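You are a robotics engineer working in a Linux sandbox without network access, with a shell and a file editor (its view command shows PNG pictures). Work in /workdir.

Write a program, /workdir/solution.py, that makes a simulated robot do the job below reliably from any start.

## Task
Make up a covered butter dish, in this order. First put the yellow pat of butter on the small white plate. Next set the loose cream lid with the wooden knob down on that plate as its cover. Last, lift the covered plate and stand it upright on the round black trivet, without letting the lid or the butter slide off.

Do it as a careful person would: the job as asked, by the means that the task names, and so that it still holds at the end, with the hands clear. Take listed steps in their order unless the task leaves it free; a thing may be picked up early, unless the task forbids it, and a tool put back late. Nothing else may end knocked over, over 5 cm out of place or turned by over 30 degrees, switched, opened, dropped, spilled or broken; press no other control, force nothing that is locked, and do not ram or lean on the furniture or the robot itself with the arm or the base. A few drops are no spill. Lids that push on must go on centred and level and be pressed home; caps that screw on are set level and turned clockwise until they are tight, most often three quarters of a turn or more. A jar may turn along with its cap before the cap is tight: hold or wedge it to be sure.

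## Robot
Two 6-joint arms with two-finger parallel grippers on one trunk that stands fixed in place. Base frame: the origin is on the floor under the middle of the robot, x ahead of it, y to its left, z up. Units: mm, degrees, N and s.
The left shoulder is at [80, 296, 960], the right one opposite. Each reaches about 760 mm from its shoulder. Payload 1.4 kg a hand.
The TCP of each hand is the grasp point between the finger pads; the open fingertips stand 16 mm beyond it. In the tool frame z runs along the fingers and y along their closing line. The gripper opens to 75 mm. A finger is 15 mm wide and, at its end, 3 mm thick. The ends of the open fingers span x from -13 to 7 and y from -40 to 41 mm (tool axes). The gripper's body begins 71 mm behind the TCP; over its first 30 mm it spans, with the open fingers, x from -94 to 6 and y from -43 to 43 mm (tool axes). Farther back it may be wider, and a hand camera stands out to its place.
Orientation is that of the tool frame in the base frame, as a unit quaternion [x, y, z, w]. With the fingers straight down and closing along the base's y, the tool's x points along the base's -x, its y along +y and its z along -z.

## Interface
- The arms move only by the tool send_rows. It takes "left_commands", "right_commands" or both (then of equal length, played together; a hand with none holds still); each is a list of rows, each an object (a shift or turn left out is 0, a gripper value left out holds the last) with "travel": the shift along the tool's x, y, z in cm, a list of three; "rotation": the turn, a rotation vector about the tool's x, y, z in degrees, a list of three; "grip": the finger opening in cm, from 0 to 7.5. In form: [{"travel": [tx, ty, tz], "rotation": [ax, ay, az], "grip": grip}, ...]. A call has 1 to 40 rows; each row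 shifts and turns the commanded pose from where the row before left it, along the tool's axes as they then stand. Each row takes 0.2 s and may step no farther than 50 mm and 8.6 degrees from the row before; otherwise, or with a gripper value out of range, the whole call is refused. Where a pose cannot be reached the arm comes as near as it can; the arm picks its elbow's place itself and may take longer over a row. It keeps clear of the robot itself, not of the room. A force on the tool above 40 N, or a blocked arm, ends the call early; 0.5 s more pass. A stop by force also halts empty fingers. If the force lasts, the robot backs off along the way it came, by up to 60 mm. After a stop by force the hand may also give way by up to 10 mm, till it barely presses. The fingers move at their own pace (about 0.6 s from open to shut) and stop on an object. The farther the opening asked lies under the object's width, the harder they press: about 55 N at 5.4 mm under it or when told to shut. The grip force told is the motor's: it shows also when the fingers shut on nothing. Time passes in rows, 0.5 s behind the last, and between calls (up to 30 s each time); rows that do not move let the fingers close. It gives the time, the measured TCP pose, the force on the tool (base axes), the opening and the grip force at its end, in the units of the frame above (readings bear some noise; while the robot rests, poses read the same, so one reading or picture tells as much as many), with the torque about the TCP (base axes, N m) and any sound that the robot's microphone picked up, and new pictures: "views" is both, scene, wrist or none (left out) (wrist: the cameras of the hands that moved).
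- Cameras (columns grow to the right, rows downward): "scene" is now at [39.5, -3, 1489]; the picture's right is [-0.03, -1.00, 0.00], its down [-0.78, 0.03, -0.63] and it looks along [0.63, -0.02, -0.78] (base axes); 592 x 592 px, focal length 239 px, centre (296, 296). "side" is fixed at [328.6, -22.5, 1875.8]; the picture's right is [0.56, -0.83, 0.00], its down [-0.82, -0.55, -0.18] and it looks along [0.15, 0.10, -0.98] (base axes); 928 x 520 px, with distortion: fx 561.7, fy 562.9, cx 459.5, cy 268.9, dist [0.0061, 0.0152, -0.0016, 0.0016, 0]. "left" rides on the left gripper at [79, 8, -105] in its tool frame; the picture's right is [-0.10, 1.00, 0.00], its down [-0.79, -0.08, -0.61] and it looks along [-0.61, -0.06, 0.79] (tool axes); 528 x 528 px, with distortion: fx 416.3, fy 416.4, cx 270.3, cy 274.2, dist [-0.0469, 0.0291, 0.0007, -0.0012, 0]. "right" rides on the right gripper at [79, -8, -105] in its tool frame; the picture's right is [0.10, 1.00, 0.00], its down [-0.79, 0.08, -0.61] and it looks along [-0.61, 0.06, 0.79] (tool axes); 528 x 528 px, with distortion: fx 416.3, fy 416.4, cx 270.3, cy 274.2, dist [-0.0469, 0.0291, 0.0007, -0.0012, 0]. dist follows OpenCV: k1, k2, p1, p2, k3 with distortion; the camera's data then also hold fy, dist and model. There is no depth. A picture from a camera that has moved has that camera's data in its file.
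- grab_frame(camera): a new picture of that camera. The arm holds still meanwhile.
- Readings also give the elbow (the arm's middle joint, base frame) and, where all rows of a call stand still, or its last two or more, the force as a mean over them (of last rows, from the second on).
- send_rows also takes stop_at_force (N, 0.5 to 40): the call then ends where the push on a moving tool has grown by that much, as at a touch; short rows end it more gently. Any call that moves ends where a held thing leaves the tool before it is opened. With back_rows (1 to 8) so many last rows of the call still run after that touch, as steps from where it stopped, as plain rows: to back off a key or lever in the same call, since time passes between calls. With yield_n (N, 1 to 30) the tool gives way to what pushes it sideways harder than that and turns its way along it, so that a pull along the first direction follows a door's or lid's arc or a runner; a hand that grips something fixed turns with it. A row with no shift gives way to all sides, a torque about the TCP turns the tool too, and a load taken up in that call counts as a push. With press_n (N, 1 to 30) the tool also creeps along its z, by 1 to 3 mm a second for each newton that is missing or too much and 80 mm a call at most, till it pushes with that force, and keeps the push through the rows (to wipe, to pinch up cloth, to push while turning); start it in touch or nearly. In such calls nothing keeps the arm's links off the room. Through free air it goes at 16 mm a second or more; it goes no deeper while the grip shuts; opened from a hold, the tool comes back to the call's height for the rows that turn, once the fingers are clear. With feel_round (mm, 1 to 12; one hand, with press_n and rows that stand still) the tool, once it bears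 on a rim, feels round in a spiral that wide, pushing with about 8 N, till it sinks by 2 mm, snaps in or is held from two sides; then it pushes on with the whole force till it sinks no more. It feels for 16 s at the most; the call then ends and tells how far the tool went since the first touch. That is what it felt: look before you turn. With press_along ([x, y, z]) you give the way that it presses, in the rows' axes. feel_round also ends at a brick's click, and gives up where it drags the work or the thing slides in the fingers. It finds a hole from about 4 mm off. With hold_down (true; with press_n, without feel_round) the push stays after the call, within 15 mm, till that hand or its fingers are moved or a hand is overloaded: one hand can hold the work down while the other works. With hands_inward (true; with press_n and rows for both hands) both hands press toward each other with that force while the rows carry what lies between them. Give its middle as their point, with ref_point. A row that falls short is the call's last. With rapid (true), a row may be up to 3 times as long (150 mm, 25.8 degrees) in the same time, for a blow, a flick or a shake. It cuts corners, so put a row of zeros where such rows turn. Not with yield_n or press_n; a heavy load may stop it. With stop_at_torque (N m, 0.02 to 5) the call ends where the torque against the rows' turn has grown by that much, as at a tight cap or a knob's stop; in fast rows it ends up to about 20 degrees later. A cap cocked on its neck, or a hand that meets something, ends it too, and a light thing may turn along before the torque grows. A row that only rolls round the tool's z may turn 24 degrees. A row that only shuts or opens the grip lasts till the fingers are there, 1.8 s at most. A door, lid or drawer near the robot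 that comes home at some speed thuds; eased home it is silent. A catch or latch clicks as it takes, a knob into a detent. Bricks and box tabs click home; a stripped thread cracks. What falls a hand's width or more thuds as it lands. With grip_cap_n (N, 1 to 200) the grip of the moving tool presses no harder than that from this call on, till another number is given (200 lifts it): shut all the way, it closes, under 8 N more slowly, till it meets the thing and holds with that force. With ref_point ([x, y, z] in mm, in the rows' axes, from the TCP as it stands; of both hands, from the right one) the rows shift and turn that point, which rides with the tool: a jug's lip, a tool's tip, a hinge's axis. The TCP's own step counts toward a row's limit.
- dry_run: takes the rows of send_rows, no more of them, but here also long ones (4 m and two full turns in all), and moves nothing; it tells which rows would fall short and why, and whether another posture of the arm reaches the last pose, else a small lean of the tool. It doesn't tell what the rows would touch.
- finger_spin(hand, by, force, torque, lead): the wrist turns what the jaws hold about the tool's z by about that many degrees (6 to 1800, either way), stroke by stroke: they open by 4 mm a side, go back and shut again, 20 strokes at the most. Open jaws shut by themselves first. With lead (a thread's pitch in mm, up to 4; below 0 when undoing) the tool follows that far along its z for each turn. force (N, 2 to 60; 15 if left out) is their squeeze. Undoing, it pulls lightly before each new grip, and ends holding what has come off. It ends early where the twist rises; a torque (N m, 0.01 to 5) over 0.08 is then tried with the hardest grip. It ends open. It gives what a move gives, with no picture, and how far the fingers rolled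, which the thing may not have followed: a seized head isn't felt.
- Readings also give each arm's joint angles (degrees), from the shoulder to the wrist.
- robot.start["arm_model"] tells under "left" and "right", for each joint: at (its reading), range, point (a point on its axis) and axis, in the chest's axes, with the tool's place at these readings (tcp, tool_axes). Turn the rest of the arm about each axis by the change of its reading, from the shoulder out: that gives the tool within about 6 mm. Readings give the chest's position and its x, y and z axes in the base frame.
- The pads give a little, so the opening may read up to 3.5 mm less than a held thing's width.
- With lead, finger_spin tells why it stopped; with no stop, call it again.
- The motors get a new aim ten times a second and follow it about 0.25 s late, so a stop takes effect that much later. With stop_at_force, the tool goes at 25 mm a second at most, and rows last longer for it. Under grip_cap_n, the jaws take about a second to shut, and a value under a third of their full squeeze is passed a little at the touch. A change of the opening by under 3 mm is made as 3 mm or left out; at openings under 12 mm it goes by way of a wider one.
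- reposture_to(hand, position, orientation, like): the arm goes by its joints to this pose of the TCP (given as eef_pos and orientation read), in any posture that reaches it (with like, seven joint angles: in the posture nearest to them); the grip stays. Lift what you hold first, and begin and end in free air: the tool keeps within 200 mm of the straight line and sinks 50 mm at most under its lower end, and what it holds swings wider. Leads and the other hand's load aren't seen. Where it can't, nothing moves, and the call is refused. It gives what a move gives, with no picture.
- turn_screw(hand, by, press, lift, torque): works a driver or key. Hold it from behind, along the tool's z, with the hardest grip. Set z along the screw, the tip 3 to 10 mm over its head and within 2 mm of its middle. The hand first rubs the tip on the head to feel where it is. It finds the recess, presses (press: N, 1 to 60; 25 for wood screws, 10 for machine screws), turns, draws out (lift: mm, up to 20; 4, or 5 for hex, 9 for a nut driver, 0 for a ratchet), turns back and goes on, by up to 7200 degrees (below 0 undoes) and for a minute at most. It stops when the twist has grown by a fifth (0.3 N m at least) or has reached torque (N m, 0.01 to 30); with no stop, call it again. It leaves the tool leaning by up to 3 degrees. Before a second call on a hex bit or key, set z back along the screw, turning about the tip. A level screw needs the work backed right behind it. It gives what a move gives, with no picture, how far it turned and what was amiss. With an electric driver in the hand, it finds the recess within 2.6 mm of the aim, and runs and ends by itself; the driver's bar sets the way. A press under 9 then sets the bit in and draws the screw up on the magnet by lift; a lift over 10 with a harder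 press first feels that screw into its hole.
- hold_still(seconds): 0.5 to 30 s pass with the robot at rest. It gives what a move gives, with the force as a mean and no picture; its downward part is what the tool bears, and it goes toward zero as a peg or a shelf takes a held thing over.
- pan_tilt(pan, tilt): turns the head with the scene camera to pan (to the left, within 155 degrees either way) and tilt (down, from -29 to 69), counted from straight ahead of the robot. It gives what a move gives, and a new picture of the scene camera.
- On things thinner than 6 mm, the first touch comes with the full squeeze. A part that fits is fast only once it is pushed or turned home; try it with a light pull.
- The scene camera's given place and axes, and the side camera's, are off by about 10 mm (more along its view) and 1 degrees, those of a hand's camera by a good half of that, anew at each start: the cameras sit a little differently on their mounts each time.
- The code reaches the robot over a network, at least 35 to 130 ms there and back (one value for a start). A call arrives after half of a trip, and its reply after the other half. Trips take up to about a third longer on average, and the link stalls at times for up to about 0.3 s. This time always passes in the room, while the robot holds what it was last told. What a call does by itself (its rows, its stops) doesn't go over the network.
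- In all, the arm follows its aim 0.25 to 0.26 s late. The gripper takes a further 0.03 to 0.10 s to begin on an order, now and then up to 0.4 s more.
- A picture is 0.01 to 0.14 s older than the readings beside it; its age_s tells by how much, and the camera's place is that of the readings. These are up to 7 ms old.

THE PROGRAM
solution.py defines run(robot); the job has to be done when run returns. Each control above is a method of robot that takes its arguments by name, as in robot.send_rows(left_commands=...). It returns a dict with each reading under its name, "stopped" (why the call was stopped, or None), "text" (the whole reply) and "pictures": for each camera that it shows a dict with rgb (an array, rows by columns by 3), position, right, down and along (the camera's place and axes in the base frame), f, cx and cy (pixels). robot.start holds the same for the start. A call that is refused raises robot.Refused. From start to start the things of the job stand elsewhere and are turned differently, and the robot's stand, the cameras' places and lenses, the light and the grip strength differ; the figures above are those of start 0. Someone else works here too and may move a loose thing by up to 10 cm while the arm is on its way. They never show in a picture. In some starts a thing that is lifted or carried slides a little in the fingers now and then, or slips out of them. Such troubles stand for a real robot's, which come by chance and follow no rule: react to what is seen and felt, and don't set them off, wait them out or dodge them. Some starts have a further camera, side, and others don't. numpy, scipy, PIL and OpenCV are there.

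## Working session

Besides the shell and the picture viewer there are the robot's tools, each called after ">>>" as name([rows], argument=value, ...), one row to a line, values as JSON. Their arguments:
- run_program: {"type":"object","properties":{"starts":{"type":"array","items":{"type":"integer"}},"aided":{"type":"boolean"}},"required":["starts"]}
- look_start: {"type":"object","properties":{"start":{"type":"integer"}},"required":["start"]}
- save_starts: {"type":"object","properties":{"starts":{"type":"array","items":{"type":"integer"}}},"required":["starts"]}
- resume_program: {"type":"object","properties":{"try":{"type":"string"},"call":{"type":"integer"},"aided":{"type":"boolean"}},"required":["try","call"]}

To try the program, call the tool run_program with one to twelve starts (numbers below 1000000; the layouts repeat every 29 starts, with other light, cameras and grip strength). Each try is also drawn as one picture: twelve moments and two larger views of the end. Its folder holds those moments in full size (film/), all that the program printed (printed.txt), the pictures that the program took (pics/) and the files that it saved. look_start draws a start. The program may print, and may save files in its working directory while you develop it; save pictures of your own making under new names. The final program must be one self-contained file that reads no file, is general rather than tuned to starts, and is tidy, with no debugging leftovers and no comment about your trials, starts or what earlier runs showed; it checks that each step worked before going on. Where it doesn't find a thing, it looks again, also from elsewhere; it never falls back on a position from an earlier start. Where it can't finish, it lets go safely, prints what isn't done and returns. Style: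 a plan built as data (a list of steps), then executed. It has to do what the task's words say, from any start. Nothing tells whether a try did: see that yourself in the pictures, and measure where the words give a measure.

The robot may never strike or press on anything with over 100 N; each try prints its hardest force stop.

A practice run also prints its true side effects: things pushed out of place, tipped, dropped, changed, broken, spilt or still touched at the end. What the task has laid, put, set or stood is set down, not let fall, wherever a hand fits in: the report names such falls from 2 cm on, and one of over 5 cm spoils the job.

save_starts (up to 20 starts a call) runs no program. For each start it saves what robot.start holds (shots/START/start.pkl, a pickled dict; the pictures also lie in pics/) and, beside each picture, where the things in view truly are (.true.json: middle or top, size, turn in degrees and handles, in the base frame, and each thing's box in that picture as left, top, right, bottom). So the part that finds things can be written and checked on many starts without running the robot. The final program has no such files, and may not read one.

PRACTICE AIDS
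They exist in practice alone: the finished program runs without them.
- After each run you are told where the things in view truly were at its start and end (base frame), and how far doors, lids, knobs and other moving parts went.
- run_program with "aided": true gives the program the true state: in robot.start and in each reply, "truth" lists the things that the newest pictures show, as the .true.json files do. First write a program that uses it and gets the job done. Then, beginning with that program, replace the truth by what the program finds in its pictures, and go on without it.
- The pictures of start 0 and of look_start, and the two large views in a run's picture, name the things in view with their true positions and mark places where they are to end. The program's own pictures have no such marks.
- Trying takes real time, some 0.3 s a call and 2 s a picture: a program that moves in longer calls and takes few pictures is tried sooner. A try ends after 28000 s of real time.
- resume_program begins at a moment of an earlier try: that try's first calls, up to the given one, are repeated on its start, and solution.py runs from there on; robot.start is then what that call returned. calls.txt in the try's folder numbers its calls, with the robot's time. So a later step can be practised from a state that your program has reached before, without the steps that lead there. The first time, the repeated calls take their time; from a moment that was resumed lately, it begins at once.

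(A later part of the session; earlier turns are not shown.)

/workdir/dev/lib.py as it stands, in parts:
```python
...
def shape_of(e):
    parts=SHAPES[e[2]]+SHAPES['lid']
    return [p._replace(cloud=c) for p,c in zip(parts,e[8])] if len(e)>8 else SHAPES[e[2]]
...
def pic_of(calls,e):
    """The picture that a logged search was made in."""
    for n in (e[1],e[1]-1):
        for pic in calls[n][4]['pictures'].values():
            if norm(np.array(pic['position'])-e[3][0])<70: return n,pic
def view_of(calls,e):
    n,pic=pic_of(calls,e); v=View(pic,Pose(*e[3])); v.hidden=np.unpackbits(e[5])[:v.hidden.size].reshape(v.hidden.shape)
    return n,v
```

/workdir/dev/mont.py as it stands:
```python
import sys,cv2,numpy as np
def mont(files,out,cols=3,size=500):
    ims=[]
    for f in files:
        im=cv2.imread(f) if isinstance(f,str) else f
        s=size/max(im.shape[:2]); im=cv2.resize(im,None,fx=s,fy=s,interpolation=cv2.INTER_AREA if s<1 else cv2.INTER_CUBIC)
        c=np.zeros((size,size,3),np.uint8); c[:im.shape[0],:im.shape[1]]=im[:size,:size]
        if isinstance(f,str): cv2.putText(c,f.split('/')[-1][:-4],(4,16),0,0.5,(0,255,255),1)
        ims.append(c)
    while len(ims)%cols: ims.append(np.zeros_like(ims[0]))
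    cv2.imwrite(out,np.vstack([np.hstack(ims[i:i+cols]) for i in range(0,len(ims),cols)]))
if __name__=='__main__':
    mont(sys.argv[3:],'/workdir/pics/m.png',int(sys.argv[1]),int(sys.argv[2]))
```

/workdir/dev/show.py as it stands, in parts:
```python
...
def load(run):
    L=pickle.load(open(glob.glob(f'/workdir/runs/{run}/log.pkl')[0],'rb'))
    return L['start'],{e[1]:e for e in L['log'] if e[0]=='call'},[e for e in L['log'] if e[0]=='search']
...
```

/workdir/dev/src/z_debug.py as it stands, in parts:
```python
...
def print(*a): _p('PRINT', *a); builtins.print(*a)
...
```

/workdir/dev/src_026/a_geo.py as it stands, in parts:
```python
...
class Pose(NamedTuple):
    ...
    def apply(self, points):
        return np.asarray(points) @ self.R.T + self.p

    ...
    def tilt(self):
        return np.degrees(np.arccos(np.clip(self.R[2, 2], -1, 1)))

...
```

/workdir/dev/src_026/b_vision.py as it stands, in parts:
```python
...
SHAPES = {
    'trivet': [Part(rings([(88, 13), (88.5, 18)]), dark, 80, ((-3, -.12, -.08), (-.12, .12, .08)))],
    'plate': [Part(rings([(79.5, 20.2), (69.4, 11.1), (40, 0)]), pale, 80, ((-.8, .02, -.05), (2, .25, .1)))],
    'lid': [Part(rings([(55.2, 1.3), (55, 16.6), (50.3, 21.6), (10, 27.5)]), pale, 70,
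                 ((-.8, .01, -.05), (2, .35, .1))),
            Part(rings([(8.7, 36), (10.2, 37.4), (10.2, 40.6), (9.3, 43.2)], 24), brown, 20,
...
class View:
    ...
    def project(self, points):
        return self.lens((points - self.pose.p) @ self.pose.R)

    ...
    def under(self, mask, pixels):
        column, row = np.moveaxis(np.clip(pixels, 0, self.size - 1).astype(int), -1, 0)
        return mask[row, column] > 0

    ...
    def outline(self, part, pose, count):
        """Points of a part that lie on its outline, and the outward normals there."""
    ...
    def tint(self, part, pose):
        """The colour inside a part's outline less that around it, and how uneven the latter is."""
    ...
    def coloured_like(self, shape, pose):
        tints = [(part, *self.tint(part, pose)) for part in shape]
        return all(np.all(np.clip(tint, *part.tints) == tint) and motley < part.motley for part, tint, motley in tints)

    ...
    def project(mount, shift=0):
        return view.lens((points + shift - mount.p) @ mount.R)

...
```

View /workdir/pics/m.png

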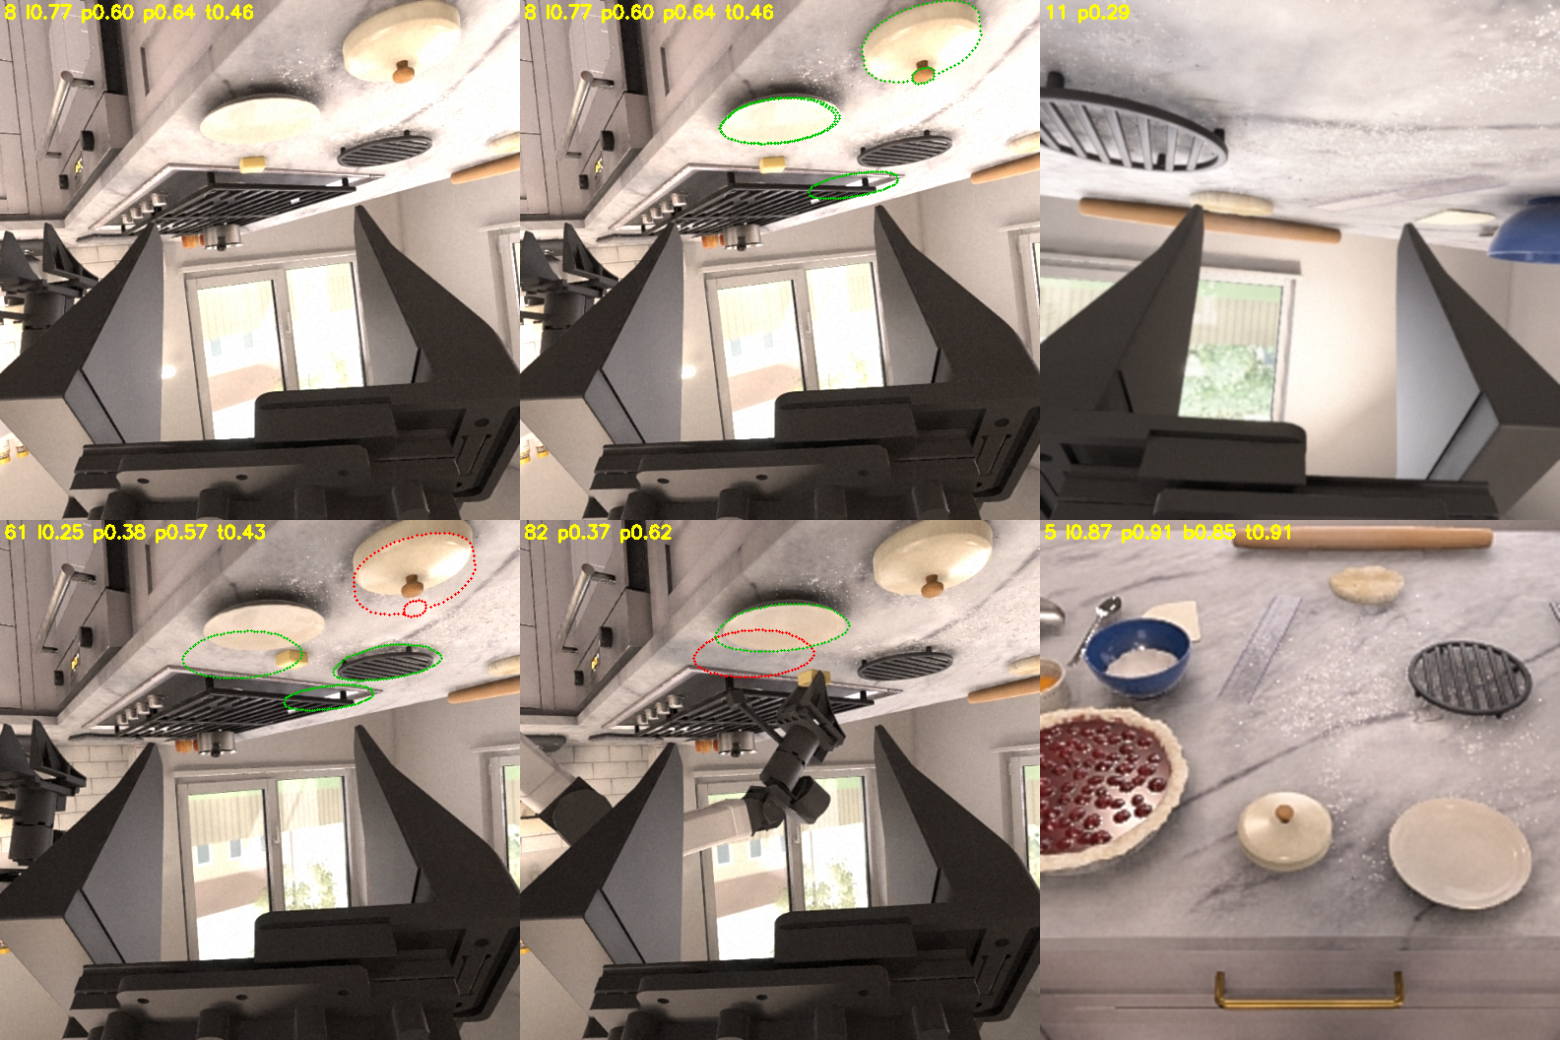

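```bash
cd /workdir/dev; cat > cg.py <<'EOF'
from lib import *
from show import load
out=[]
for d in sorted(glob.glob('/workdir/runs/*/log.pkl')):
    run=d.split('/')[-2]
    st,calls,searches=load(run)
    cache={}
    for e in searches:
        if run=='027_start110' and e[1]>12: continue
        if len(shape_of(e))!=len(SHAPES[e[2]]): continue
        try: n,v=view_of(calls,e)
        except TypeError: continue
        pose,sc=Pose(*e[4][0][0]),e[4][0][1]
        pic=pic_of(calls,e)[1]
        part=SHAPES[e[2]][0]
        px=v.project(pose.apply(v.outline(part,pose,60)[0])); mid=px.mean(0)
        clip=np.asarray(pic['rgb']).max(2)>248
        ci=v.under(clip,mid+.7*(px-mid)).mean(); ca=v.under(clip,mid+1.4*(px-mid)).mean()
        out.append(dict(run=run,n=e[1],name=e[2],head=calls[n][2]=='pan_tilt',score=sc,wide=len(e[6])>6,sp=np.sqrt(np.trace(e[7][:3,:3])),rot=np.sqrt(e[7][3,3]+e[7][4,4]),
            width=v.width(SHAPES[e[2]],pose),ok=v.coloured_like(SHAPES[e[2]],pose),t=[np.r_[v.tint(p,pose)] for p in SHAPES[e[2]]],ci=ci,ca=ca,tilt=pose.tilt()))
pickle.dump(out,open('cg.pkl','wb')); print(len(out))
EOF
time python cg.py; cat > cg2.py <<'EOF'
from lib import *
D=pickle.load(open('cg.pkl','rb'))
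for name in SHAPES:
  for head in (True,False):
    S=[d for d in D if d['name']==name and d['head']==head and d['score']>0.58]
    print(name,'head' if head else 'hand',len(S),'rejected',sum(not d['ok'] for d in S))
    for k in range(len(SHAPES[name])):
      for lab,T in (('clear',[d for d in S if max(d['ci'],d['ca'])<.3]),('clip',[d for d in S if max(d['ci'],d['ca'])>=.3])):
        if T: print('   ',k,lab,len(T),*[(100*np.percentile([d['t'][k][i] for d in T],[0,1,50,99,100])).round().astype(int) for i in range(4)])
EOF
python cg2.py
```

```text
6162
trivet head 367 rejected 0
    0 clear 342 [-156 -156  -68  -39  -19] [-3 -3 -1  4  8] [-1 -1  0  2  3] [0 0 1 3 3]
    0 clip 25 [-156 -154  -43  -30  -30] [-2 -2  1  5  5] [-1 -1  1  3  3] [0 0 1 2 2]
trivet hand 636 rejected 3
    0 clear 619 [-156 -135  -91  -17   40] [-6 -3  0  3 11] [-2 -1  0  2  5] [ 0  0  1  4 16]
    0 clip 17 [-106  -96  -34  -28  -28] [-6 -6 -2  2  3] [-2 -2 -1  2  3] [1 1 4 6 6]
plate head 386 rejected 18
    0 clear 375 [-97 -97  16  60  60] [-3 -3  9 14 14] [-1  0  2  5  5] [0 0 1 3 4]
    0 clip 11 [-44 -42  -9  60  60] [ 1  1  8 14 14] [2 2 2 3 3] [0 0 1 1 2]
plate hand 1252 rejected 20
    0 clear 1186 [-121  -81   23   60   67] [ 3  4  9 14 20] [ 1  1  2  5 13] [ 0  0  1  5 16]
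    0 clip 66 [-92 -88  11  97 105] [ 2  3  7 14 14] [-6 -6  2  5  5] [0 0 3 6 6]
lid head 347 rejected 5
    0 clear 338 [-21 -20   8  29  89] [ 7  8 14 18 19] [2 2 4 5 5] [ 0  0  1  8 11]
    0 clip 9 [-13 -13  -5   4   4] [10 10 12 13 13] [3 3 3 4 4] [1 1 3 5 5]
    1 clear 338 [-58 -55 -42 -29 -23] [ 8  8 21 33 33] [ 6  6 14 26 27] [ 1  1  2  8 11]
    1 clip 9 [-49 -48 -31 -24 -24] [ 9  9 15 20 21] [ 7  7  9 14 14] [ 1  1  5 12 12]
lid hand 1310 rejected 21
    0 clear 1189 [-54 -37  11  45  68] [ 4  9 15 18 18] [0 2 4 5 6] [ 0  0  3 11 16]
    0 clip 121 [-57 -53   0  42  46] [ 9  9 13 17 18] [ 3  3  4  6 11] [ 1  1  4 13 15]
    1 clear 1189 [-148 -112  -60   39   48] [10 21 39 54 56] [ 3 10 22 33 34] [ 0  0  7 35 46]
    1 clip 121 [-96 -95 -60 -14  -6] [12 16 31 45 50] [ 7  9 20 25 31] [ 0  0  6 22 24]
butter head 140 rejected 0
    0 clear 139 [-17 -17   3  18  23] [28 28 39 51 51] [ 6  6  9 11 11] [0 0 1 4 6]
    0 clip 1 [8 8 8 8 8] [35 35 35 35 35] [5 5 5 5 5] [1 1 1 1 1]
butter hand 699 rejected 2
    0 clear 643 [-87 -68 -15  15  26] [14 27 42 51 51] [ 3  6 10 12 14] [ 0  0  2  9 11]
    0 clip 56 [-71 -69 -43 -11  -8] [33 33 43 46 46] [ 8  8 11 13 13] [0 1 3 7 7]
real	2m41.369s
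user	2m33.687s
sys	0m2.646s
```

```bash
cd /workdir/dev; cat > cg3.py <<'EOF'
from lib import *
D=pickle.load(open('cg.pkl','rb'))
def line(d): print(d['run'],d['n'],d['name'],'H' if d['head'] else '-','W' if d['wide'] else '-',f"{d['score']:.2f} sp{d['sp']:.0f} r{d['rot']:.0f} w{d['width']:.0f} tilt{d['tilt']:.0f}",d['ok'],*[(100*t).round().astype(int) for t in d['t']],f"{d['ci']:.1f} {d['ca']:.1f}")
print('rejected with good score'); seen=set()
for d in D:
    k=(d['run'],d['name'],d['head'])
    if not d['ok'] and d['score']>0.55 and k not in seen: seen.add(k); line(d)
print('dark plates'); seen=set()
for d in D:
    k=(d['run'],d['name'],d['head'])
    if d['name']=='plate' and d['score']>0.5 and d['t'][0][0]<-.4 and k not in seen: seen.add(k); line(d)
print('hand wide searches')
for d in D:
    if d['wide'] and not d['head']: line(d)
EOF
python cg3.py
```

```text
rejected with good score
006_start0 99 trivet - W 0.59 sp50 r2 w351 tilt1 False [40  0  0  1] 0.0 0.0
022_start12 94 plate - - 0.87 sp6 r1 w241 tilt0 False [-95  12   5   3] 0.1 0.3
022_start12 144 lid H W 0.75 sp50 r3 w29 tilt1 False [3 7 3 3] [-23   8   6   2] 0.2 0.0
022_start15 94 plate - - 0.84 sp6 r1 w252 tilt1 False [-83   9   4   1] 0.0 0.0
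022_start7 178 plate H W 0.78 sp50 r3 w46 tilt2 False [-44   1   2   1] 0.0 0.4
022_start7 184 plate - - 0.79 sp6 r1 w262 tilt1 False [-100    9    2    1] 0.2 0.1
022_start7 212 trivet - - 0.75 sp6 r1 w108 tilt0 False [-9  1  1  1] 0.0 0.0
023_start10 97 plate - - 0.88 sp6 r1 w258 tilt0 False [-94  12   5   3] 0.2 0.2
023_start10 497 lid H W 0.77 sp50 r3 w35 tilt1 False [-14  13   4   3] [-33   8   6   1] 0.3 0.0
023_start18 40 butter - - 0.63 sp21 r16 w97 tilt6 False [26 14  3  4] 0.0 0.0
023_start7 95 plate - - 0.85 sp6 r1 w269 tilt1 False [-121   12    4    1] 0.1 0.1
023_start7 129 trivet - - 0.75 sp6 r1 w108 tilt1 False [-4  1  0  1] 0.0 0.0
024_start12 187 plate - - 0.75 sp6 r1 w136 tilt1 False [37  2  0  4] 0.7 0.4
024_start13 105 lid - - 0.78 sp11 r11 w308 tilt0 False [-14  15   4   2] [32 34 20 14] 0.0 0.0
024_start18 41 butter - - 0.63 sp21 r16 w104 tilt11 False [12 18  4 10] 0.0 0.0
026_start12 268 plate - - 0.83 sp8 r1 w248 tilt1 False [-94   7   3   2] 0.2 0.2
026_start12 318 lid H W 0.76 sp50 r3 w29 tilt1 False [-1  8  3  2] [-29   8   7   2] 0.2 0.0
027_start101 123 lid - - 0.70 sp11 r11 w318 tilt0 False [-12  14   4   5] [21 36 16 33] 0.1 0.0
027_start103 124 plate - - 0.82 sp6 r1 w248 tilt1 False [-94  11   4   1] 0.2 0.1
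027_start109 67 lid - - 0.75 sp11 r11 w357 tilt0 False [-20  14   4   1] [-84  10   3   7] 0.1 0.0
027_start110 8 lid - - 0.77 sp35 r3 w120 tilt3 False [-21  18  11   4] [-44  50  31  12] 0.5 0.5
027_start110 8 plate - - 0.60 sp38 r3 w121 tilt4 False [ 4  3 -6  3] 1.0 0.5
027_start111 91 plate - - 0.87 sp6 r1 w257 tilt0 False [-86  13   4   1] 0.0 0.0
toy_1 68 lid - - 0.90 sp11 r11 w334 tilt1 False [11 17  4  3] [47 54 30 17] 0.0 0.0
toy_11 65 lid - - 0.87 sp11 r11 w344 tilt11 False [12 17  4  2] [47 54 33  2] 0.0 0.0
toy_15 90 lid - - 0.86 sp8 r2 w178 tilt0 False [12 18  4  3] [47 54 31 18] 0.0 0.0
toy_16 147 lid - - 0.86 sp12 r2 w177 tilt0 False [12 17  4  4] [48 55 31 19] 0.0 0.0
toy_19 5 plate H W 0.89 sp56 r3 w52 tilt2 False [-97  -3   0   1] 0.0 0.0
toy_4 96 lid - - 0.86 sp6 r1 w235 tilt0 False [12 17  4  8] [32 55 33  2] 0.0 0.0
toy_8 128 lid - - 0.86 sp6 r1 w179 tilt0 False [12 18  4  3] [46 54 30 19] 0.0 0.0
dark plates
006_start0 80 plate - - 0.80 sp9 r2 w253 tilt0 True [-46  11   4   1] 0.1 0.0
022_start12 85 plate - - 0.84 sp6 r1 w276 tilt1 True [-51  11   5   1] 0.0 0.0
022_start15 91 plate - - 0.81 sp6 r1 w149 tilt0 True [-71  15   5   1] 0.0 0.0
022_start31 97 plate - - 0.85 sp6 r1 w256 tilt0 True [-42  10   3   2] 0.0 0.0
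022_start45 89 plate H W 0.89 sp50 r3 w53 tilt1 True [-40   9   3   1] 0.0 0.0
022_start45 95 plate - - 0.86 sp6 r1 w250 tilt1 True [-56  10   3   1] 0.2 0.0
022_start5 85 plate - - 0.84 sp6 r1 w272 tilt1 True [-43  10   4   1] 0.1 0.0
022_start5 88 plate H W 0.91 sp50 r3 w55 tilt0 True [-52  12   4   1] 0.0 0.0
022_start7 119 plate - - 0.79 sp6 r1 w295 tilt1 True [-64  10   4   1] 0.0 0.0
022_start7 178 plate H W 0.78 sp50 r3 w46 tilt2 False [-44   1   2   1] 0.0 0.4
023_start1 111 plate - - 0.81 sp6 r1 w146 tilt0 True [-47  12   4   1] 0.0 0.0
023_start10 88 plate - - 0.82 sp6 r1 w309 tilt1 True [-75  11   4   1] 0.1 0.1
023_start16 152 plate - - 0.82 sp6 r1 w171 tilt0 True [-64  11   4   1] 0.0 0.0
023_start7 86 plate - - 0.80 sp6 r1 w303 tilt1 True [-61  11   4   1] 0.0 0.0
024_start12 278 plate - - 0.85 sp6 r1 w280 tilt1 True [-47  10   4   1] 0.0 0.0
024_start6 123 plate - - 0.87 sp6 r1 w176 tilt0 True [-48  14   6   2] 0.0 0.0
026_start12 252 plate - - 0.79 sp6 r1 w145 tilt0 True [-44  12   4   3] 0.2 0.3
027_start100 91 plate - - 0.83 sp6 r1 w156 tilt0 True [-51  12   4   1] 0.0 0.0
027_start103 115 plate - - 0.81 sp6 r1 w283 tilt0 True [-46   9   3   1] 0.0 0.0
027_start103 118 plate H W 0.89 sp50 r3 w65 tilt1 True [-48  10   3   1] 0.2 0.0
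027_start104 78 plate - - 0.82 sp6 r1 w148 tilt0 True [-48  11   4   1] 0.0 0.0
027_start105 144 plate - - 0.80 sp10 r1 w258 tilt0 True [-59   7   2   3] 0.3 0.2
027_start106 97 plate - - 0.89 sp6 r1 w249 tilt0 True [-74  12   5   1] 0.0 0.0
027_start107 103 plate - - 0.86 sp6 r1 w240 tilt0 True [-41  11   4   1] 0.0 0.0
027_start108 93 plate - - 0.82 sp6 r1 w258 tilt0 True [-48  15   5   2] 0.1 0.0
027_start109 89 plate - - 0.81 sp6 r1 w139 tilt0 True [-51  12   4   1] 0.1 0.0
027_start111 91 plate - - 0.87 sp6 r1 w257 tilt0 False [-86  13   4   1] 0.0 0.0
toy_19 5 plate H W 0.89 sp56 r3 w52 tilt2 False [-97  -3   0   1] 0.0 0.0
hand wide searches
006_start0 25 plate - W 0.31 sp51 r2 w378 tilt1 False [ 9 -1  0  1] 0.0 0.1
006_start0 27 plate - W 0.33 sp51 r2 w1328 tilt1 True [60 14  2  0] 0.0 0.0
006_start0 60 plate - W 0.22 sp50 r1 w304 tilt0 False [10  0  0  0] 0.0 0.0
006_start0 95 trivet - W 0.51 sp50 r1 w128 tilt1 True [-32  -5  -4   9] 0.1 0.2
006_start0 97 trivet - W 0.27 sp50 r2 w267 tilt0 True [-42   1   1   1] 0.0 0.0
006_start0 99 trivet - W 0.59 sp50 r2 w351 tilt1 False [40  0  0  1] 0.0 0.0
006_start0 102 trivet - W 0.46 sp50 r2 w349 tilt0 True [-30   2   1   1] 0.0 0.2
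006_start0 108 trivet - W 0.29 sp50 r2 w417 tilt0 True [-84   1   1   1] 0.0 0.2
007_start0 26 plate - W 0.25 sp51 r2 w240 tilt0 False [4 1 0 0] 0.0 0.0
022_start1 44 lid - W 0.81 sp51 r3 w75 tilt1 True [ 6 13  3  2] [-14  30  16   7] 0.0 0.0
022_start1 44 plate - W 0.82 sp51 r3 w140 tilt0 True [27  8  2  2] 0.0 0.0
022_start1 44 butter - W 0.48 sp51 r3 w37 tilt0 True [-13  42  10   8] 0.0 0.0
022_start1 44 trivet - W 0.84 sp52 r3 w111 tilt1 True [-41   0   0   1] 0.0 0.0
022_start1 51 lid - W 0.81 sp51 r3 w76 tilt1 True [ 8 13  3  2] [-17  31  19   8] 0.0 0.0
022_start1 51 plate - W 0.81 sp51 r3 w140 tilt0 True [27  8  2  2] 0.0 0.0
022_start1 51 butter - W 0.46 sp51 r3 w37 tilt0 True [-16  42  10   6] 0.0 0.0
022_start1 51 trivet - W 0.85 sp52 r3 w110 tilt1 True [-42   0   0   1] 0.0 0.0
022_start1 58 lid - W 0.82 sp51 r3 w75 tilt0 True [ 6 13  3  2] [-15  31  17   7] 0.0 0.0
022_start1 58 plate - W 0.81 sp51 r3 w140 tilt0 True [29  8  2  2] 0.0 0.0
022_start1 58 butter - W 0.47 sp51 r3 w37 tilt0 True [-16  42  10   7] 0.0 0.0
022_start1 58 trivet - W 0.85 sp52 r3 w110 tilt1 True [-43   0   1   1] 0.0 0.0
022_start1 65 lid - W 0.83 sp51 r3 w76 tilt1 True [ 6 13  3  2] [-18  30  17   7] 0.0 0.0
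022_start1 65 plate - W 0.82 sp51 r3 w140 tilt0 True [28  8  2  2] 0.0 0.0
022_start1 65 butter - W 0.46 sp51 r3 w38 tilt0 True [-14  42  10   7] 0.0 0.0
022_start1 65 trivet - W 0.84 sp52 r3 w110 tilt1 True [-43   0   0   1] 0.0 0.0
022_start1 72 lid - W 0.82 sp51 r3 w76 tilt1 True [ 8 13  3  2] [-18  30  17   7] 0.0 0.0
022_start1 72 plate - W 0.80 sp51 r3 w140 tilt0 True [28  8  2  2] 0.0 0.0
022_start1 72 butter - W 0.49 sp51 r3 w37 tilt0 True [-14  41  10   7] 0.0 0.0
022_start1 72 trivet - W 0.84 sp52 r3 w110 tilt1 True [-42   0   1   1] 0.0 0.0
022_start1 79 lid - W 0.82 sp51 r3 w76 tilt0 True [ 7 13  3  2] [-17  31  18   8] 0.0 0.0
022_start1 79 plate - W 0.81 sp51 r3 w140 tilt0 True [28  8  2  2] 0.0 0.0
022_start1 79 butter - W 0.47 sp51 r3 w37 tilt0 True [-14  42  10   8] 0.0 0.0
022_start1 79 trivet - W 0.85 sp52 r3 w110 tilt1 True [-41   0   0   1] 0.0 0.0
022_start1 86 lid - W 0.83 sp51 r3 w76 tilt1 True [ 7 13  3  2] [-15  31  18   8] 0.0 0.0
022_start1 86 plate - W 0.82 sp51 r3 w140 tilt0 True [28  8  2  2] 0.0 0.0
022_start1 86 butter - W 0.45 sp51 r3 w37 tilt0 True [-16  42  10   6] 0.0 0.0
022_start1 86 trivet - W 0.84 sp52 r3 w110 tilt1 True [-40   0   0   1] 0.0 0.0
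022_start1 93 lid - W 0.83 sp51 r3 w75 tilt1 True [ 7 13  3  2] [-16  30  17   7] 0.0 0.0
022_start1 93 plate - W 0.82 sp51 r3 w140 tilt0 True [28  8  2  2] 0.0 0.0
022_start1 93 butter - W 0.47 sp51 r3 w38 tilt0 True [-13  42  10   7] 0.0 0.0
022_start1 93 trivet - W 0.85 sp52 r3 w110 tilt1 True [-42   1   0   1] 0.0 0.0
022_start1 100 lid - W 0.82 sp51 r3 w76 tilt1 True [ 7 13  3  3] [-16  30  17   8] 0.0 0.0
022_start1 100 plate - W 0.83 sp51 r3 w140 tilt0 True [28  8  2  2] 0.0 0.0
022_start1 100 butter - W 0.47 sp51 r3 w38 tilt0 True [-14  42  10   7] 0.0 0.0
022_start1 100 trivet - W 0.85 sp52 r3 w110 tilt1 True [-42   0   0   1] 0.0 0.0
022_start1 107 lid - W 0.81 sp51 r3 w76 tilt1 True [ 7 13  3  2] [-15  30  18   8] 0.0 0.0
022_start1 107 plate - W 0.81 sp51 r3 w140 tilt0 True [28  8  2  2] 0.0 0.0
022_start1 107 butter - W 0.46 sp51 r3 w37 tilt0 True [-13  42  10   6] 0.0 0.0
022_start1 107 trivet - W 0.85 sp52 r3 w110 tilt1 True [-43   0   0   1] 0.0 0.0
022_start1 114 lid - W 0.83 sp51 r3 w75 tilt1 True [ 7 13  3  2] [-15  31  17   7] 0.0 0.0
022_start1 114 plate - W 0.80 sp51 r3 w140 tilt0 True [28  8  2  2] 0.0 0.0
022_start1 114 butter - W 0.46 sp51 r3 w37 tilt0 True [-17  41  10   6] 0.0 0.0
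022_start1 114 trivet - W 0.84 sp52 r3 w111 tilt1 True [-44   0   0   1] 0.0 0.0
022_start1 121 lid - W 0.82 sp51 r3 w76 tilt1 True [ 7 13  3  2] [-16  30  17   8] 0.0 0.0
022_start1 121 plate - W 0.82 sp51 r3 w140 tilt0 True [28  8  2  2] 0.0 0.0
022_start1 121 butter - W 0.47 sp51 r3 w37 tilt0 True [-15  42  10   6] 0.0 0.0
022_start1 121 trivet - W 0.85 sp52 r3 w110 tilt1 True [-42   0   0   1] 0.0 0.0
022_start1 128 lid - W 0.82 sp51 r3 w76 tilt1 True [ 6 13  3  2] [-17  30  17   7] 0.0 0.0
022_start1 128 plate - W 0.84 sp51 r3 w140 tilt0 True [28  8  2  2] 0.0 0.0
022_start1 128 butter - W 0.47 sp51 r3 w37 tilt0 True [-15  42  10   6] 0.0 0.0
022_start1 128 trivet - W 0.85 sp52 r3 w110 tilt1 True [-42   0   0   1] 0.0 0.0
022_start1 135 lid - W 0.83 sp51 r3 w76 tilt1 True [ 7 13  3  2] [-17  30  17   8] 0.0 0.0
022_start1 135 plate - W 0.81 sp51 r3 w140 tilt0 True [28  8  2  2] 0.0 0.0
022_start1 135 butter - W 0.52 sp51 r3 w37 tilt0 True [-14  42  10   8] 0.0 0.0
022_start1 135 trivet - W 0.84 sp52 r3 w110 tilt1 True [-43   0   0   1] 0.0 0.0
022_start1 144 butter - W 0.36 sp50 r3 w96 tilt0 True [ 0 30  7  2] 0.0 0.0
022_start1 152 lid - W 0.83 sp51 r3 w77 tilt1 True [ 6 13  3  2] [-15  32  18   7] 0.0 0.0
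022_start1 152 plate - W 0.81 sp50 r3 w141 tilt0 True [28  8  2  2] 0.0 0.0
022_start1 152 butter - W 0.48 sp50 r3 w37 tilt0 True [-14  42  10   8] 0.0 0.0
022_start1 152 trivet - W 0.84 sp51 r3 w109 tilt1 True [-43   0   1   1] 0.0 0.0
022_start1 159 lid - W 0.83 sp51 r3 w77 tilt1 True [ 5 13  3  2] [-13  31  18   7] 0.0 0.0
022_start1 159 plate - W 0.81 sp50 r3 w141 tilt0 True [27  8  2  2] 0.0 0.0
022_start1 159 butter - W 0.45 sp50 r3 w38 tilt0 True [-14  42  10   6] 0.0 0.0
022_start1 159 trivet - W 0.85 sp51 r3 w109 tilt1 True [-41   0   0   1] 0.0 0.0
022_start1 166 lid - W 0.80 sp51 r3 w77 tilt1 True [ 6 13  3  2] [-16  32  18   7] 0.0 0.0
022_start1 166 plate - W 0.81 sp50 r3 w141 tilt0 True [27  8  2  2] 0.0 0.0
022_start1 166 butter - W 0.47 sp50 r3 w37 tilt0 True [-13  42  10   6] 0.0 0.0
022_start1 166 trivet - W 0.85 sp51 r3 w109 tilt1 True [-43   0   1   1] 0.0 0.0
022_start15 119 trivet - W 0.39 sp50 r3 w83 tilt2 True [-88   2   1   1] 0.0 0.0
022_start15 122 trivet - W 0.43 sp50 r3 w117 tilt1 True [-156    0    0    0] 0.0 0.0
022_start7 236 plate - W 0.50 sp51 r3 w265 tilt1 True [60 14  2  0] 0.0 0.2
023_start10 217 trivet - W 0.56 sp50 r3 w88 tilt6 True [-37   8   4  13] 0.0 0.0
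023_start10 220 trivet - W 0.56 sp50 r3 w87 tilt6 True [-36  10   5  14] 0.0 0.0
023_start10 223 trivet - W 0.63 sp50 r3 w88 tilt7 True [-43  11   5  14] 0.0 0.0
023_start10 255 plate - W 0.46 sp50 r3 w187 tilt1 False [33  0  0  2] 0.0 0.0
023_start10 436 trivet - W 0.58 sp50 r3 w88 tilt7 True [-43   8   4  13] 0.0 0.0
023_start10 439 trivet - W 0.63 sp50 r3 w88 tilt6 True [-47   9   4  14] 0.0 0.0
023_start10 472 trivet - W 0.55 sp50 r3 w87 tilt6 True [-42  10   4  15] 0.0 0.0
023_start18 65 butter - W 0.36 sp50 r3 w137 tilt1 True [-24  40  10   8] 0.3 0.0
023_start18 91 butter - W 0.36 sp50 r3 w148 tilt1 True [-11  38   9   7] 0.1 0.0
023_start18 139 butter - W 0.24 sp50 r3 w99 tilt0 True [-20  37   8   3] 0.0 0.1
023_start18 150 butter - W 0.23 sp50 r3 w87 tilt0 True [-16  32   7   3] 0.0 0.0
023_start18 161 butter - W 0.22 sp50 r3 w99 tilt0 True [-30  36   8   3] 0.0 0.1
023_start18 172 butter - W 0.35 sp50 r3 w82 tilt1 False [-9 34  7 30] 0.0 0.0
023_start18 183 butter - W 0.23 sp50 r3 w89 tilt0 False [-15  20   5  11] 0.0 0.0
023_start18 194 butter - W 0.23 sp50 r3 w99 tilt0 True [-23  36   8   2] 0.0 0.1
023_start18 205 butter - W 0.33 sp50 r3 w85 tilt1 True [-18  38   9   5] 0.0 0.0
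023_start18 216 butter - W 0.23 sp50 r3 w99 tilt0 True [-21  37   8   3] 0.0 0.1
023_start18 227 butter - W 0.33 sp50 r3 w84 tilt1 True [-20  38   9   5] 0.0 0.0
023_start18 238 butter - W 0.24 sp50 r3 w99 tilt0 True [-20  37   8   3] 0.0 0.1
023_start18 249 butter - W 0.37 sp50 r3 w102 tilt1 True [-12  36   8   4] 0.0 0.0
023_start18 260 butter - W 0.24 sp50 r3 w100 tilt0 True [-20  37   8   2] 0.0 0.0
023_start7 231 trivet - W 0.56 sp50 r3 w98 tilt2 True [-94   1   1   1] 0.0 0.0
024_start12 49 butter - W 0.29 sp50 r3 w110 tilt0 False [12  4  1  8] 0.0 0.0
024_start12 75 butter - W 0.51 sp50 r3 w135 tilt0 True [-54  35  10   5] 0.3 0.3
024_start12 78 butter - W 0.79 sp50 r3 w86 tilt1 True [ 1 44 11  2] 0.0 0.0
024_start12 150 butter - W 0.45 sp50 r3 w78 tilt0 False [-1 16  5  9] 0.0 0.0
024_start12 165 butter - W 0.38 sp50 r3 w100 tilt0 False [-37   8   3   7] 0.3 0.0
024_start12 180 butter - W 0.37 sp50 r3 w100 tilt0 False [-32   7   3   7] 0.0 0.0
024_start12 192 butter - W 0.46 sp50 r3 w78 tilt0 False [ 2 18  5  9] 0.0 0.0
024_start18 22 butter - W 0.62 sp50 r3 w153 tilt1 True [ 3 40 10  2] 0.1 0.0
024_start18 52 butter - W 0.38 sp50 r3 w94 tilt1 True [-28  38   9   7] 0.0 0.0
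026_start12 9 lid - W 0.79 sp51 r3 w191 tilt7 True [-23  12   4   5] [-72  24  17   2] 0.4 0.4
026_start12 177 plate - W 0.61 sp50 r3 w141 tilt7 True [10  6  2  1] 0.0 0.0
026_start12 265 trivet - W 0.82 sp51 r3 w109 tilt6 True [-91   0   0   1] 0.0 0.0
027_start110 8 plate - W 0.64 sp61 r4 w118 tilt3 False [ 4  3 -6  3] 1.0 0.5
toy_0 10 lid - W 0.94 sp66 r4 w167 tilt1 True [11 18  5  1] [-60  36  29   1] 0.0 0.0
toy_0 10 plate - W 0.92 sp56 r4 w191 tilt1 True [23  9  2  1] 0.0 0.0
toy_0 10 butter - W 0.91 sp61 r4 w44 tilt1 True [ 6 51 11  0] 0.0 0.0
toy_0 10 trivet - W 0.96 sp63 r4 w115 tilt1 True [-97  -3   0   1] 0.0 0.0
toy_0 55 lid - W 0.92 sp50 r3 w121 tilt0 True [12 17  5  1] [-60  36  29  15] 0.0 0.0
toy_0 55 plate - W 0.92 sp50 r3 w146 tilt0 True [23  9  2  1] 0.0 0.0
toy_0 55 butter - W 0.90 sp50 r3 w44 tilt1 True [-17  42   9   0] 0.0 0.0
toy_0 55 trivet - W 0.96 sp50 r3 w100 tilt0 True [-97  -3   0   1] 0.0 0.0
toy_0 99 lid - W 0.89 sp50 r3 w106 tilt0 True [11 17  4  7] [-49  51  32  16] 0.0 0.0
toy_0 99 plate - W 0.92 sp50 r3 w153 tilt0 True [23  9  2  1] 0.0 0.0
toy_0 99 butter - W 0.12 sp50 r3 w28 tilt0 False [0 0 0 1] 0.0 0.0
toy_0 99 trivet - W 0.96 sp50 r3 w129 tilt0 True [-97  -3   0   1] 0.0 0.0
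toy_0 162 lid - W 0.88 sp51 r3 w75 tilt1 True [12 17  4  5] [-47  50  30   9] 0.0 0.0
toy_0 162 plate - W 0.95 sp51 r3 w108 tilt1 True [23  9  2  2] 0.0 0.0
toy_0 162 butter - W 0.16 sp51 r3 w33 tilt0 False [-1  0  0  2] 0.0 0.0
toy_0 162 trivet - W 0.96 sp51 r3 w118 tilt0 True [-97  -3   0   1] 0.0 0.0
toy_1 13 butter - W 0.91 sp50 r3 w68 tilt0 True [ 6 51 11  1] 0.0 0.0
toy_13 32 plate - W 0.92 sp50 r3 w145 tilt0 True [23  9  2  1] 0.0 0.0
toy_14 13 butter - W 0.92 sp51 r3 w68 tilt0 True [ 6 51 11  0] 0.0 0.0
toy_17 50 lid - W 0.92 sp50 r3 w163 tilt0 True [11 17  4  1] [-50  51  33  16] 0.0 0.0
toy_18 25 plate - W 0.65 sp50 r3 w96 tilt0 True [12 17  4  1] 0.0 0.0
toy_19 10 lid - W 0.93 sp57 r4 w118 tilt1 True [12 17  5  0] [-59  36  29  16] 0.0 0.0
toy_19 10 plate - W 0.92 sp66 r4 w128 tilt1 True [23  9  2  1] 0.0 0.0
toy_19 10 butter - W 0.25 sp66 r4 w34 tilt2 False [0 0 0 8] 0.0 0.0
toy_19 10 trivet - W 0.96 sp67 r4 w93 tilt1 True [-97  -3   0   1] 0.0 0.0
toy_19 56 lid - W 0.90 sp51 r3 w89 tilt1 True [12 17  4  1] [-48  50  31   7] 0.0 0.0
toy_19 56 plate - W 0.92 sp51 r3 w151 tilt0 True [23  9  2  0] 0.0 0.0
toy_19 56 butter - W 0.90 sp51 r3 w52 tilt1 True [-17  42   9   1] 0.0 0.0
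toy_19 56 trivet - W 0.95 sp52 r3 w104 tilt0 True [-97  -3   0   0] 0.0 0.0
toy_19 104 lid - W 0.89 sp50 r3 w106 tilt1 True [11 17  4  1] [-49  52  32  15] 0.0 0.0
toy_19 104 plate - W 0.92 sp50 r3 w151 tilt1 True [23  9  2  1] 0.0 0.0
toy_19 104 butter - W 0.21 sp50 r3 w38 tilt0 False [74  1  0  2] 0.0 0.0
toy_19 104 trivet - W 0.96 sp51 r3 w104 tilt1 True [-97  -3   0   1] 0.0 0.0
toy_19 164 lid - W 0.87 sp51 r3 w73 tilt1 True [12 17  4  5] [-47  49  30   8] 0.0 0.0
toy_19 164 plate - W 0.95 sp51 r3 w105 tilt1 True [23 10  2  2] 0.0 0.0
toy_19 164 butter - W 0.19 sp51 r3 w40 tilt0 False [-63  -2   1   1] 0.0 0.0
toy_19 164 trivet - W 0.96 sp51 r3 w116 tilt0 True [-97  -3   0   1] 0.0 0.0
toy_2 26 plate - W 0.80 sp50 r3 w179 tilt0 True [23  9  2  1] 0.0 0.0
toy_3 50 lid - W 0.88 sp50 r3 w484 tilt1 True [11 17  5  1] [-60  36  28   1] 0.0 0.0
toy_4 121 trivet - W 0.96 sp50 r3 w107 tilt0 True [-97  -3   0   1] 0.0 0.0
toy_5 7 lid - W 0.53 sp58 r4 w103 tilt3 False [-97  -3   0   1] [0 0 0 1] 0.0 0.0
toy_5 7 plate - W 0.92 sp56 r4 w242 tilt1 True [23  9  2  1] 0.0 0.0
toy_5 7 butter - W 0.91 sp61 r4 w35 tilt1 True [ 6 51 11  1] 0.0 0.0
toy_5 7 trivet - W 0.96 sp68 r4 w128 tilt1 True [-97  -3   0   1] 0.0 0.0
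toy_5 55 lid - W 0.94 sp50 r3 w167 tilt0 True [12 18  5  1] [-60  36  29  16] 0.0 0.0
toy_5 55 plate - W 0.92 sp50 r3 w265 tilt0 True [23  9  2  0] 0.0 0.0
toy_5 55 butter - W 0.90 sp50 r3 w74 tilt0 True [-17  42   9   0] 0.0 0.0
toy_5 55 trivet - W 0.96 sp51 r3 w120 tilt0 True [-97  -3   0   1] 0.0 0.0
toy_5 100 lid - W 0.86 sp50 r3 w184 tilt0 True [12 17  5  1] [-60  36  29  16] 0.0 0.0
toy_5 100 plate - W 0.86 sp50 r3 w267 tilt0 True [60 14  2  0] 0.0 0.0
toy_5 100 butter - W 0.08 sp50 r3 w65 tilt0 False [0 0 0 1] 0.0 0.0
toy_5 100 trivet - W 0.96 sp51 r3 w120 tilt0 True [-97  -3   0   1] 0.0 0.0
```

```bash
cd /workdir/dev; cat > hs.py <<'EOF'
import glob,re,sys
from collections import defaultdict
res=defaultdict(list)
for f in sorted(sum((glob.glob(f'/workdir/runs/{p}*/out.txt') for p in sys.argv[1:]),[])):
    run=f.split('/')[-2]; step=None; held=None
    for l in open(f):
        if '== take' in l: step=l.split("['")[1][:9]
        if '== carry' in l: held=[]
        if held is not None and '   held' in l: held.append(float(l.split()[2]))
        if 'PRINT Setback' in l: held=None
        if '== release' in l and held is not None:
            res[step].append((len(held),run)); held=None
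for k,v in res.items():
    print(k,len(v),sorted(n for n,_ in v),[r for n,r in v if n==0])
EOF
python hs.py 016 017 019 02; grep -c ASKEW /workdir/runs/027*/out.txt; grep -h ASKEW /workdir/runs/027_start10[0-9]/out.txt | cut -c1-150 | head; cat > cg4.py <<'EOF'
from lib import *
D=pickle.load(open('cg.pkl','rb'))
for name in SHAPES:
    S=[d for d in D if d['name']==name and not d['head'] and not d['wide'] and d['run'].startswith('027') and d['rot']<6]
    print(name,'close',np.sort([round(d['sp']) for d in S if d['sp']>12 and d['width']>(60 if name=='butter' else 220)]),'far',np.sort([round(d['sp']) for d in S if d['sp']>12 and d['width']<=(60 if name=='butter' else 220)]))
EOF
python cg4.py
```

```text
put the b 63 [0, 2, 3, 3, 3, 3, 3, 3, 3, 3, 3, 3, 3, 3, 3, 3, 3, 3, 3, 3, 3, 3, 3, 3, 3, 3, 3, 3, 3, 3, 3, 3, 3, 3, 3, 3, 3, 3, 3, 3, 3, 3, 3, 3, 3, 3, 3, 3, 3, 3, 3, 3, 3, 3, 3, 3, 3, 4, 4, 4, 4, 4, 4] ['027_start110']
cover the 64 [0, 3, 3, 3, 3, 3, 3, 3, 3, 3, 3, 3, 3, 3, 3, 3, 3, 3, 3, 3, 3, 3, 3, 3, 3, 3, 3, 3, 3, 3, 3, 3, 3, 3, 3, 3, 3, 3, 3, 3, 3, 3, 3, 3, 3, 3, 3, 3, 3, 3, 3, 3, 3, 3, 3, 3, 3, 3, 3, 4, 4, 4, 4, 4] ['020_start12']
stand the 60 [3, 4, 4, 5, 5, 5, 5, 5, 5, 5, 5, 5, 5, 5, 5, 5, 5, 5, 5, 5, 5, 5, 5, 5, 5, 5, 5, 5, 5, 5, 5, 5, 5, 5, 5, 5, 5, 5, 5, 5, 5, 5, 5, 5, 5, 5, 5, 5, 5, 5, 5, 5, 5, 5, 5, 5, 5, 5, 5, 5] []
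set the l 9 [0, 0, 0, 0, 0, 0, 0, 0, 0] ['017_start38', '020_start13', '020_start3', '020_start8', '021_start8', '022_start7', '023_start10', '023_start16', '026_start12']
set the p 7 [0, 0, 0, 0, 0, 0, 0] ['021_start11', '021_start3', '022_start7', '023_start10', '023_start10', '023_start7', '026_start12']
/workdir/runs/027_start100/out.txt:0
/workdir/runs/027_start101/out.txt:0
/workdir/runs/027_start102/out.txt:0
/workdir/runs/027_start103/out.txt:0
/workdir/runs/027_start104/out.txt:0
/workdir/runs/027_start105/out.txt:0
/workdir/runs/027_start106/out.txt:0
/workdir/runs/027_start107/out.txt:0
/workdir/runs/027_start108/out.txt:0
/workdir/runs/027_start109/out.txt:0
/workdir/runs/027_start110/out.txt:36
/workdir/runs/027_start111/out.txt:0
trivet close [] far [39]
plate close [24 25 26 26 26 26 26 27 27 29 29 40] far [29 30 38]
lid close [] far [12 12 12 12 12 12 12 12 12 12 12 12 12 12 12 12 12 12 12 12 12 12 12 12 12 12 12 12 12 12 12 12 12 12 12 12 14 14 31 31 31 32 33 33 35 35 35 35 43 45]
butter close [] far [12 12 12 12 12 12 12 12 12 12 12 12 12 12 12 12 12 12 12 12 12 12 12 12 12 12 12 12 12 12 12 12 12 12 12 12 12 12 12]
```

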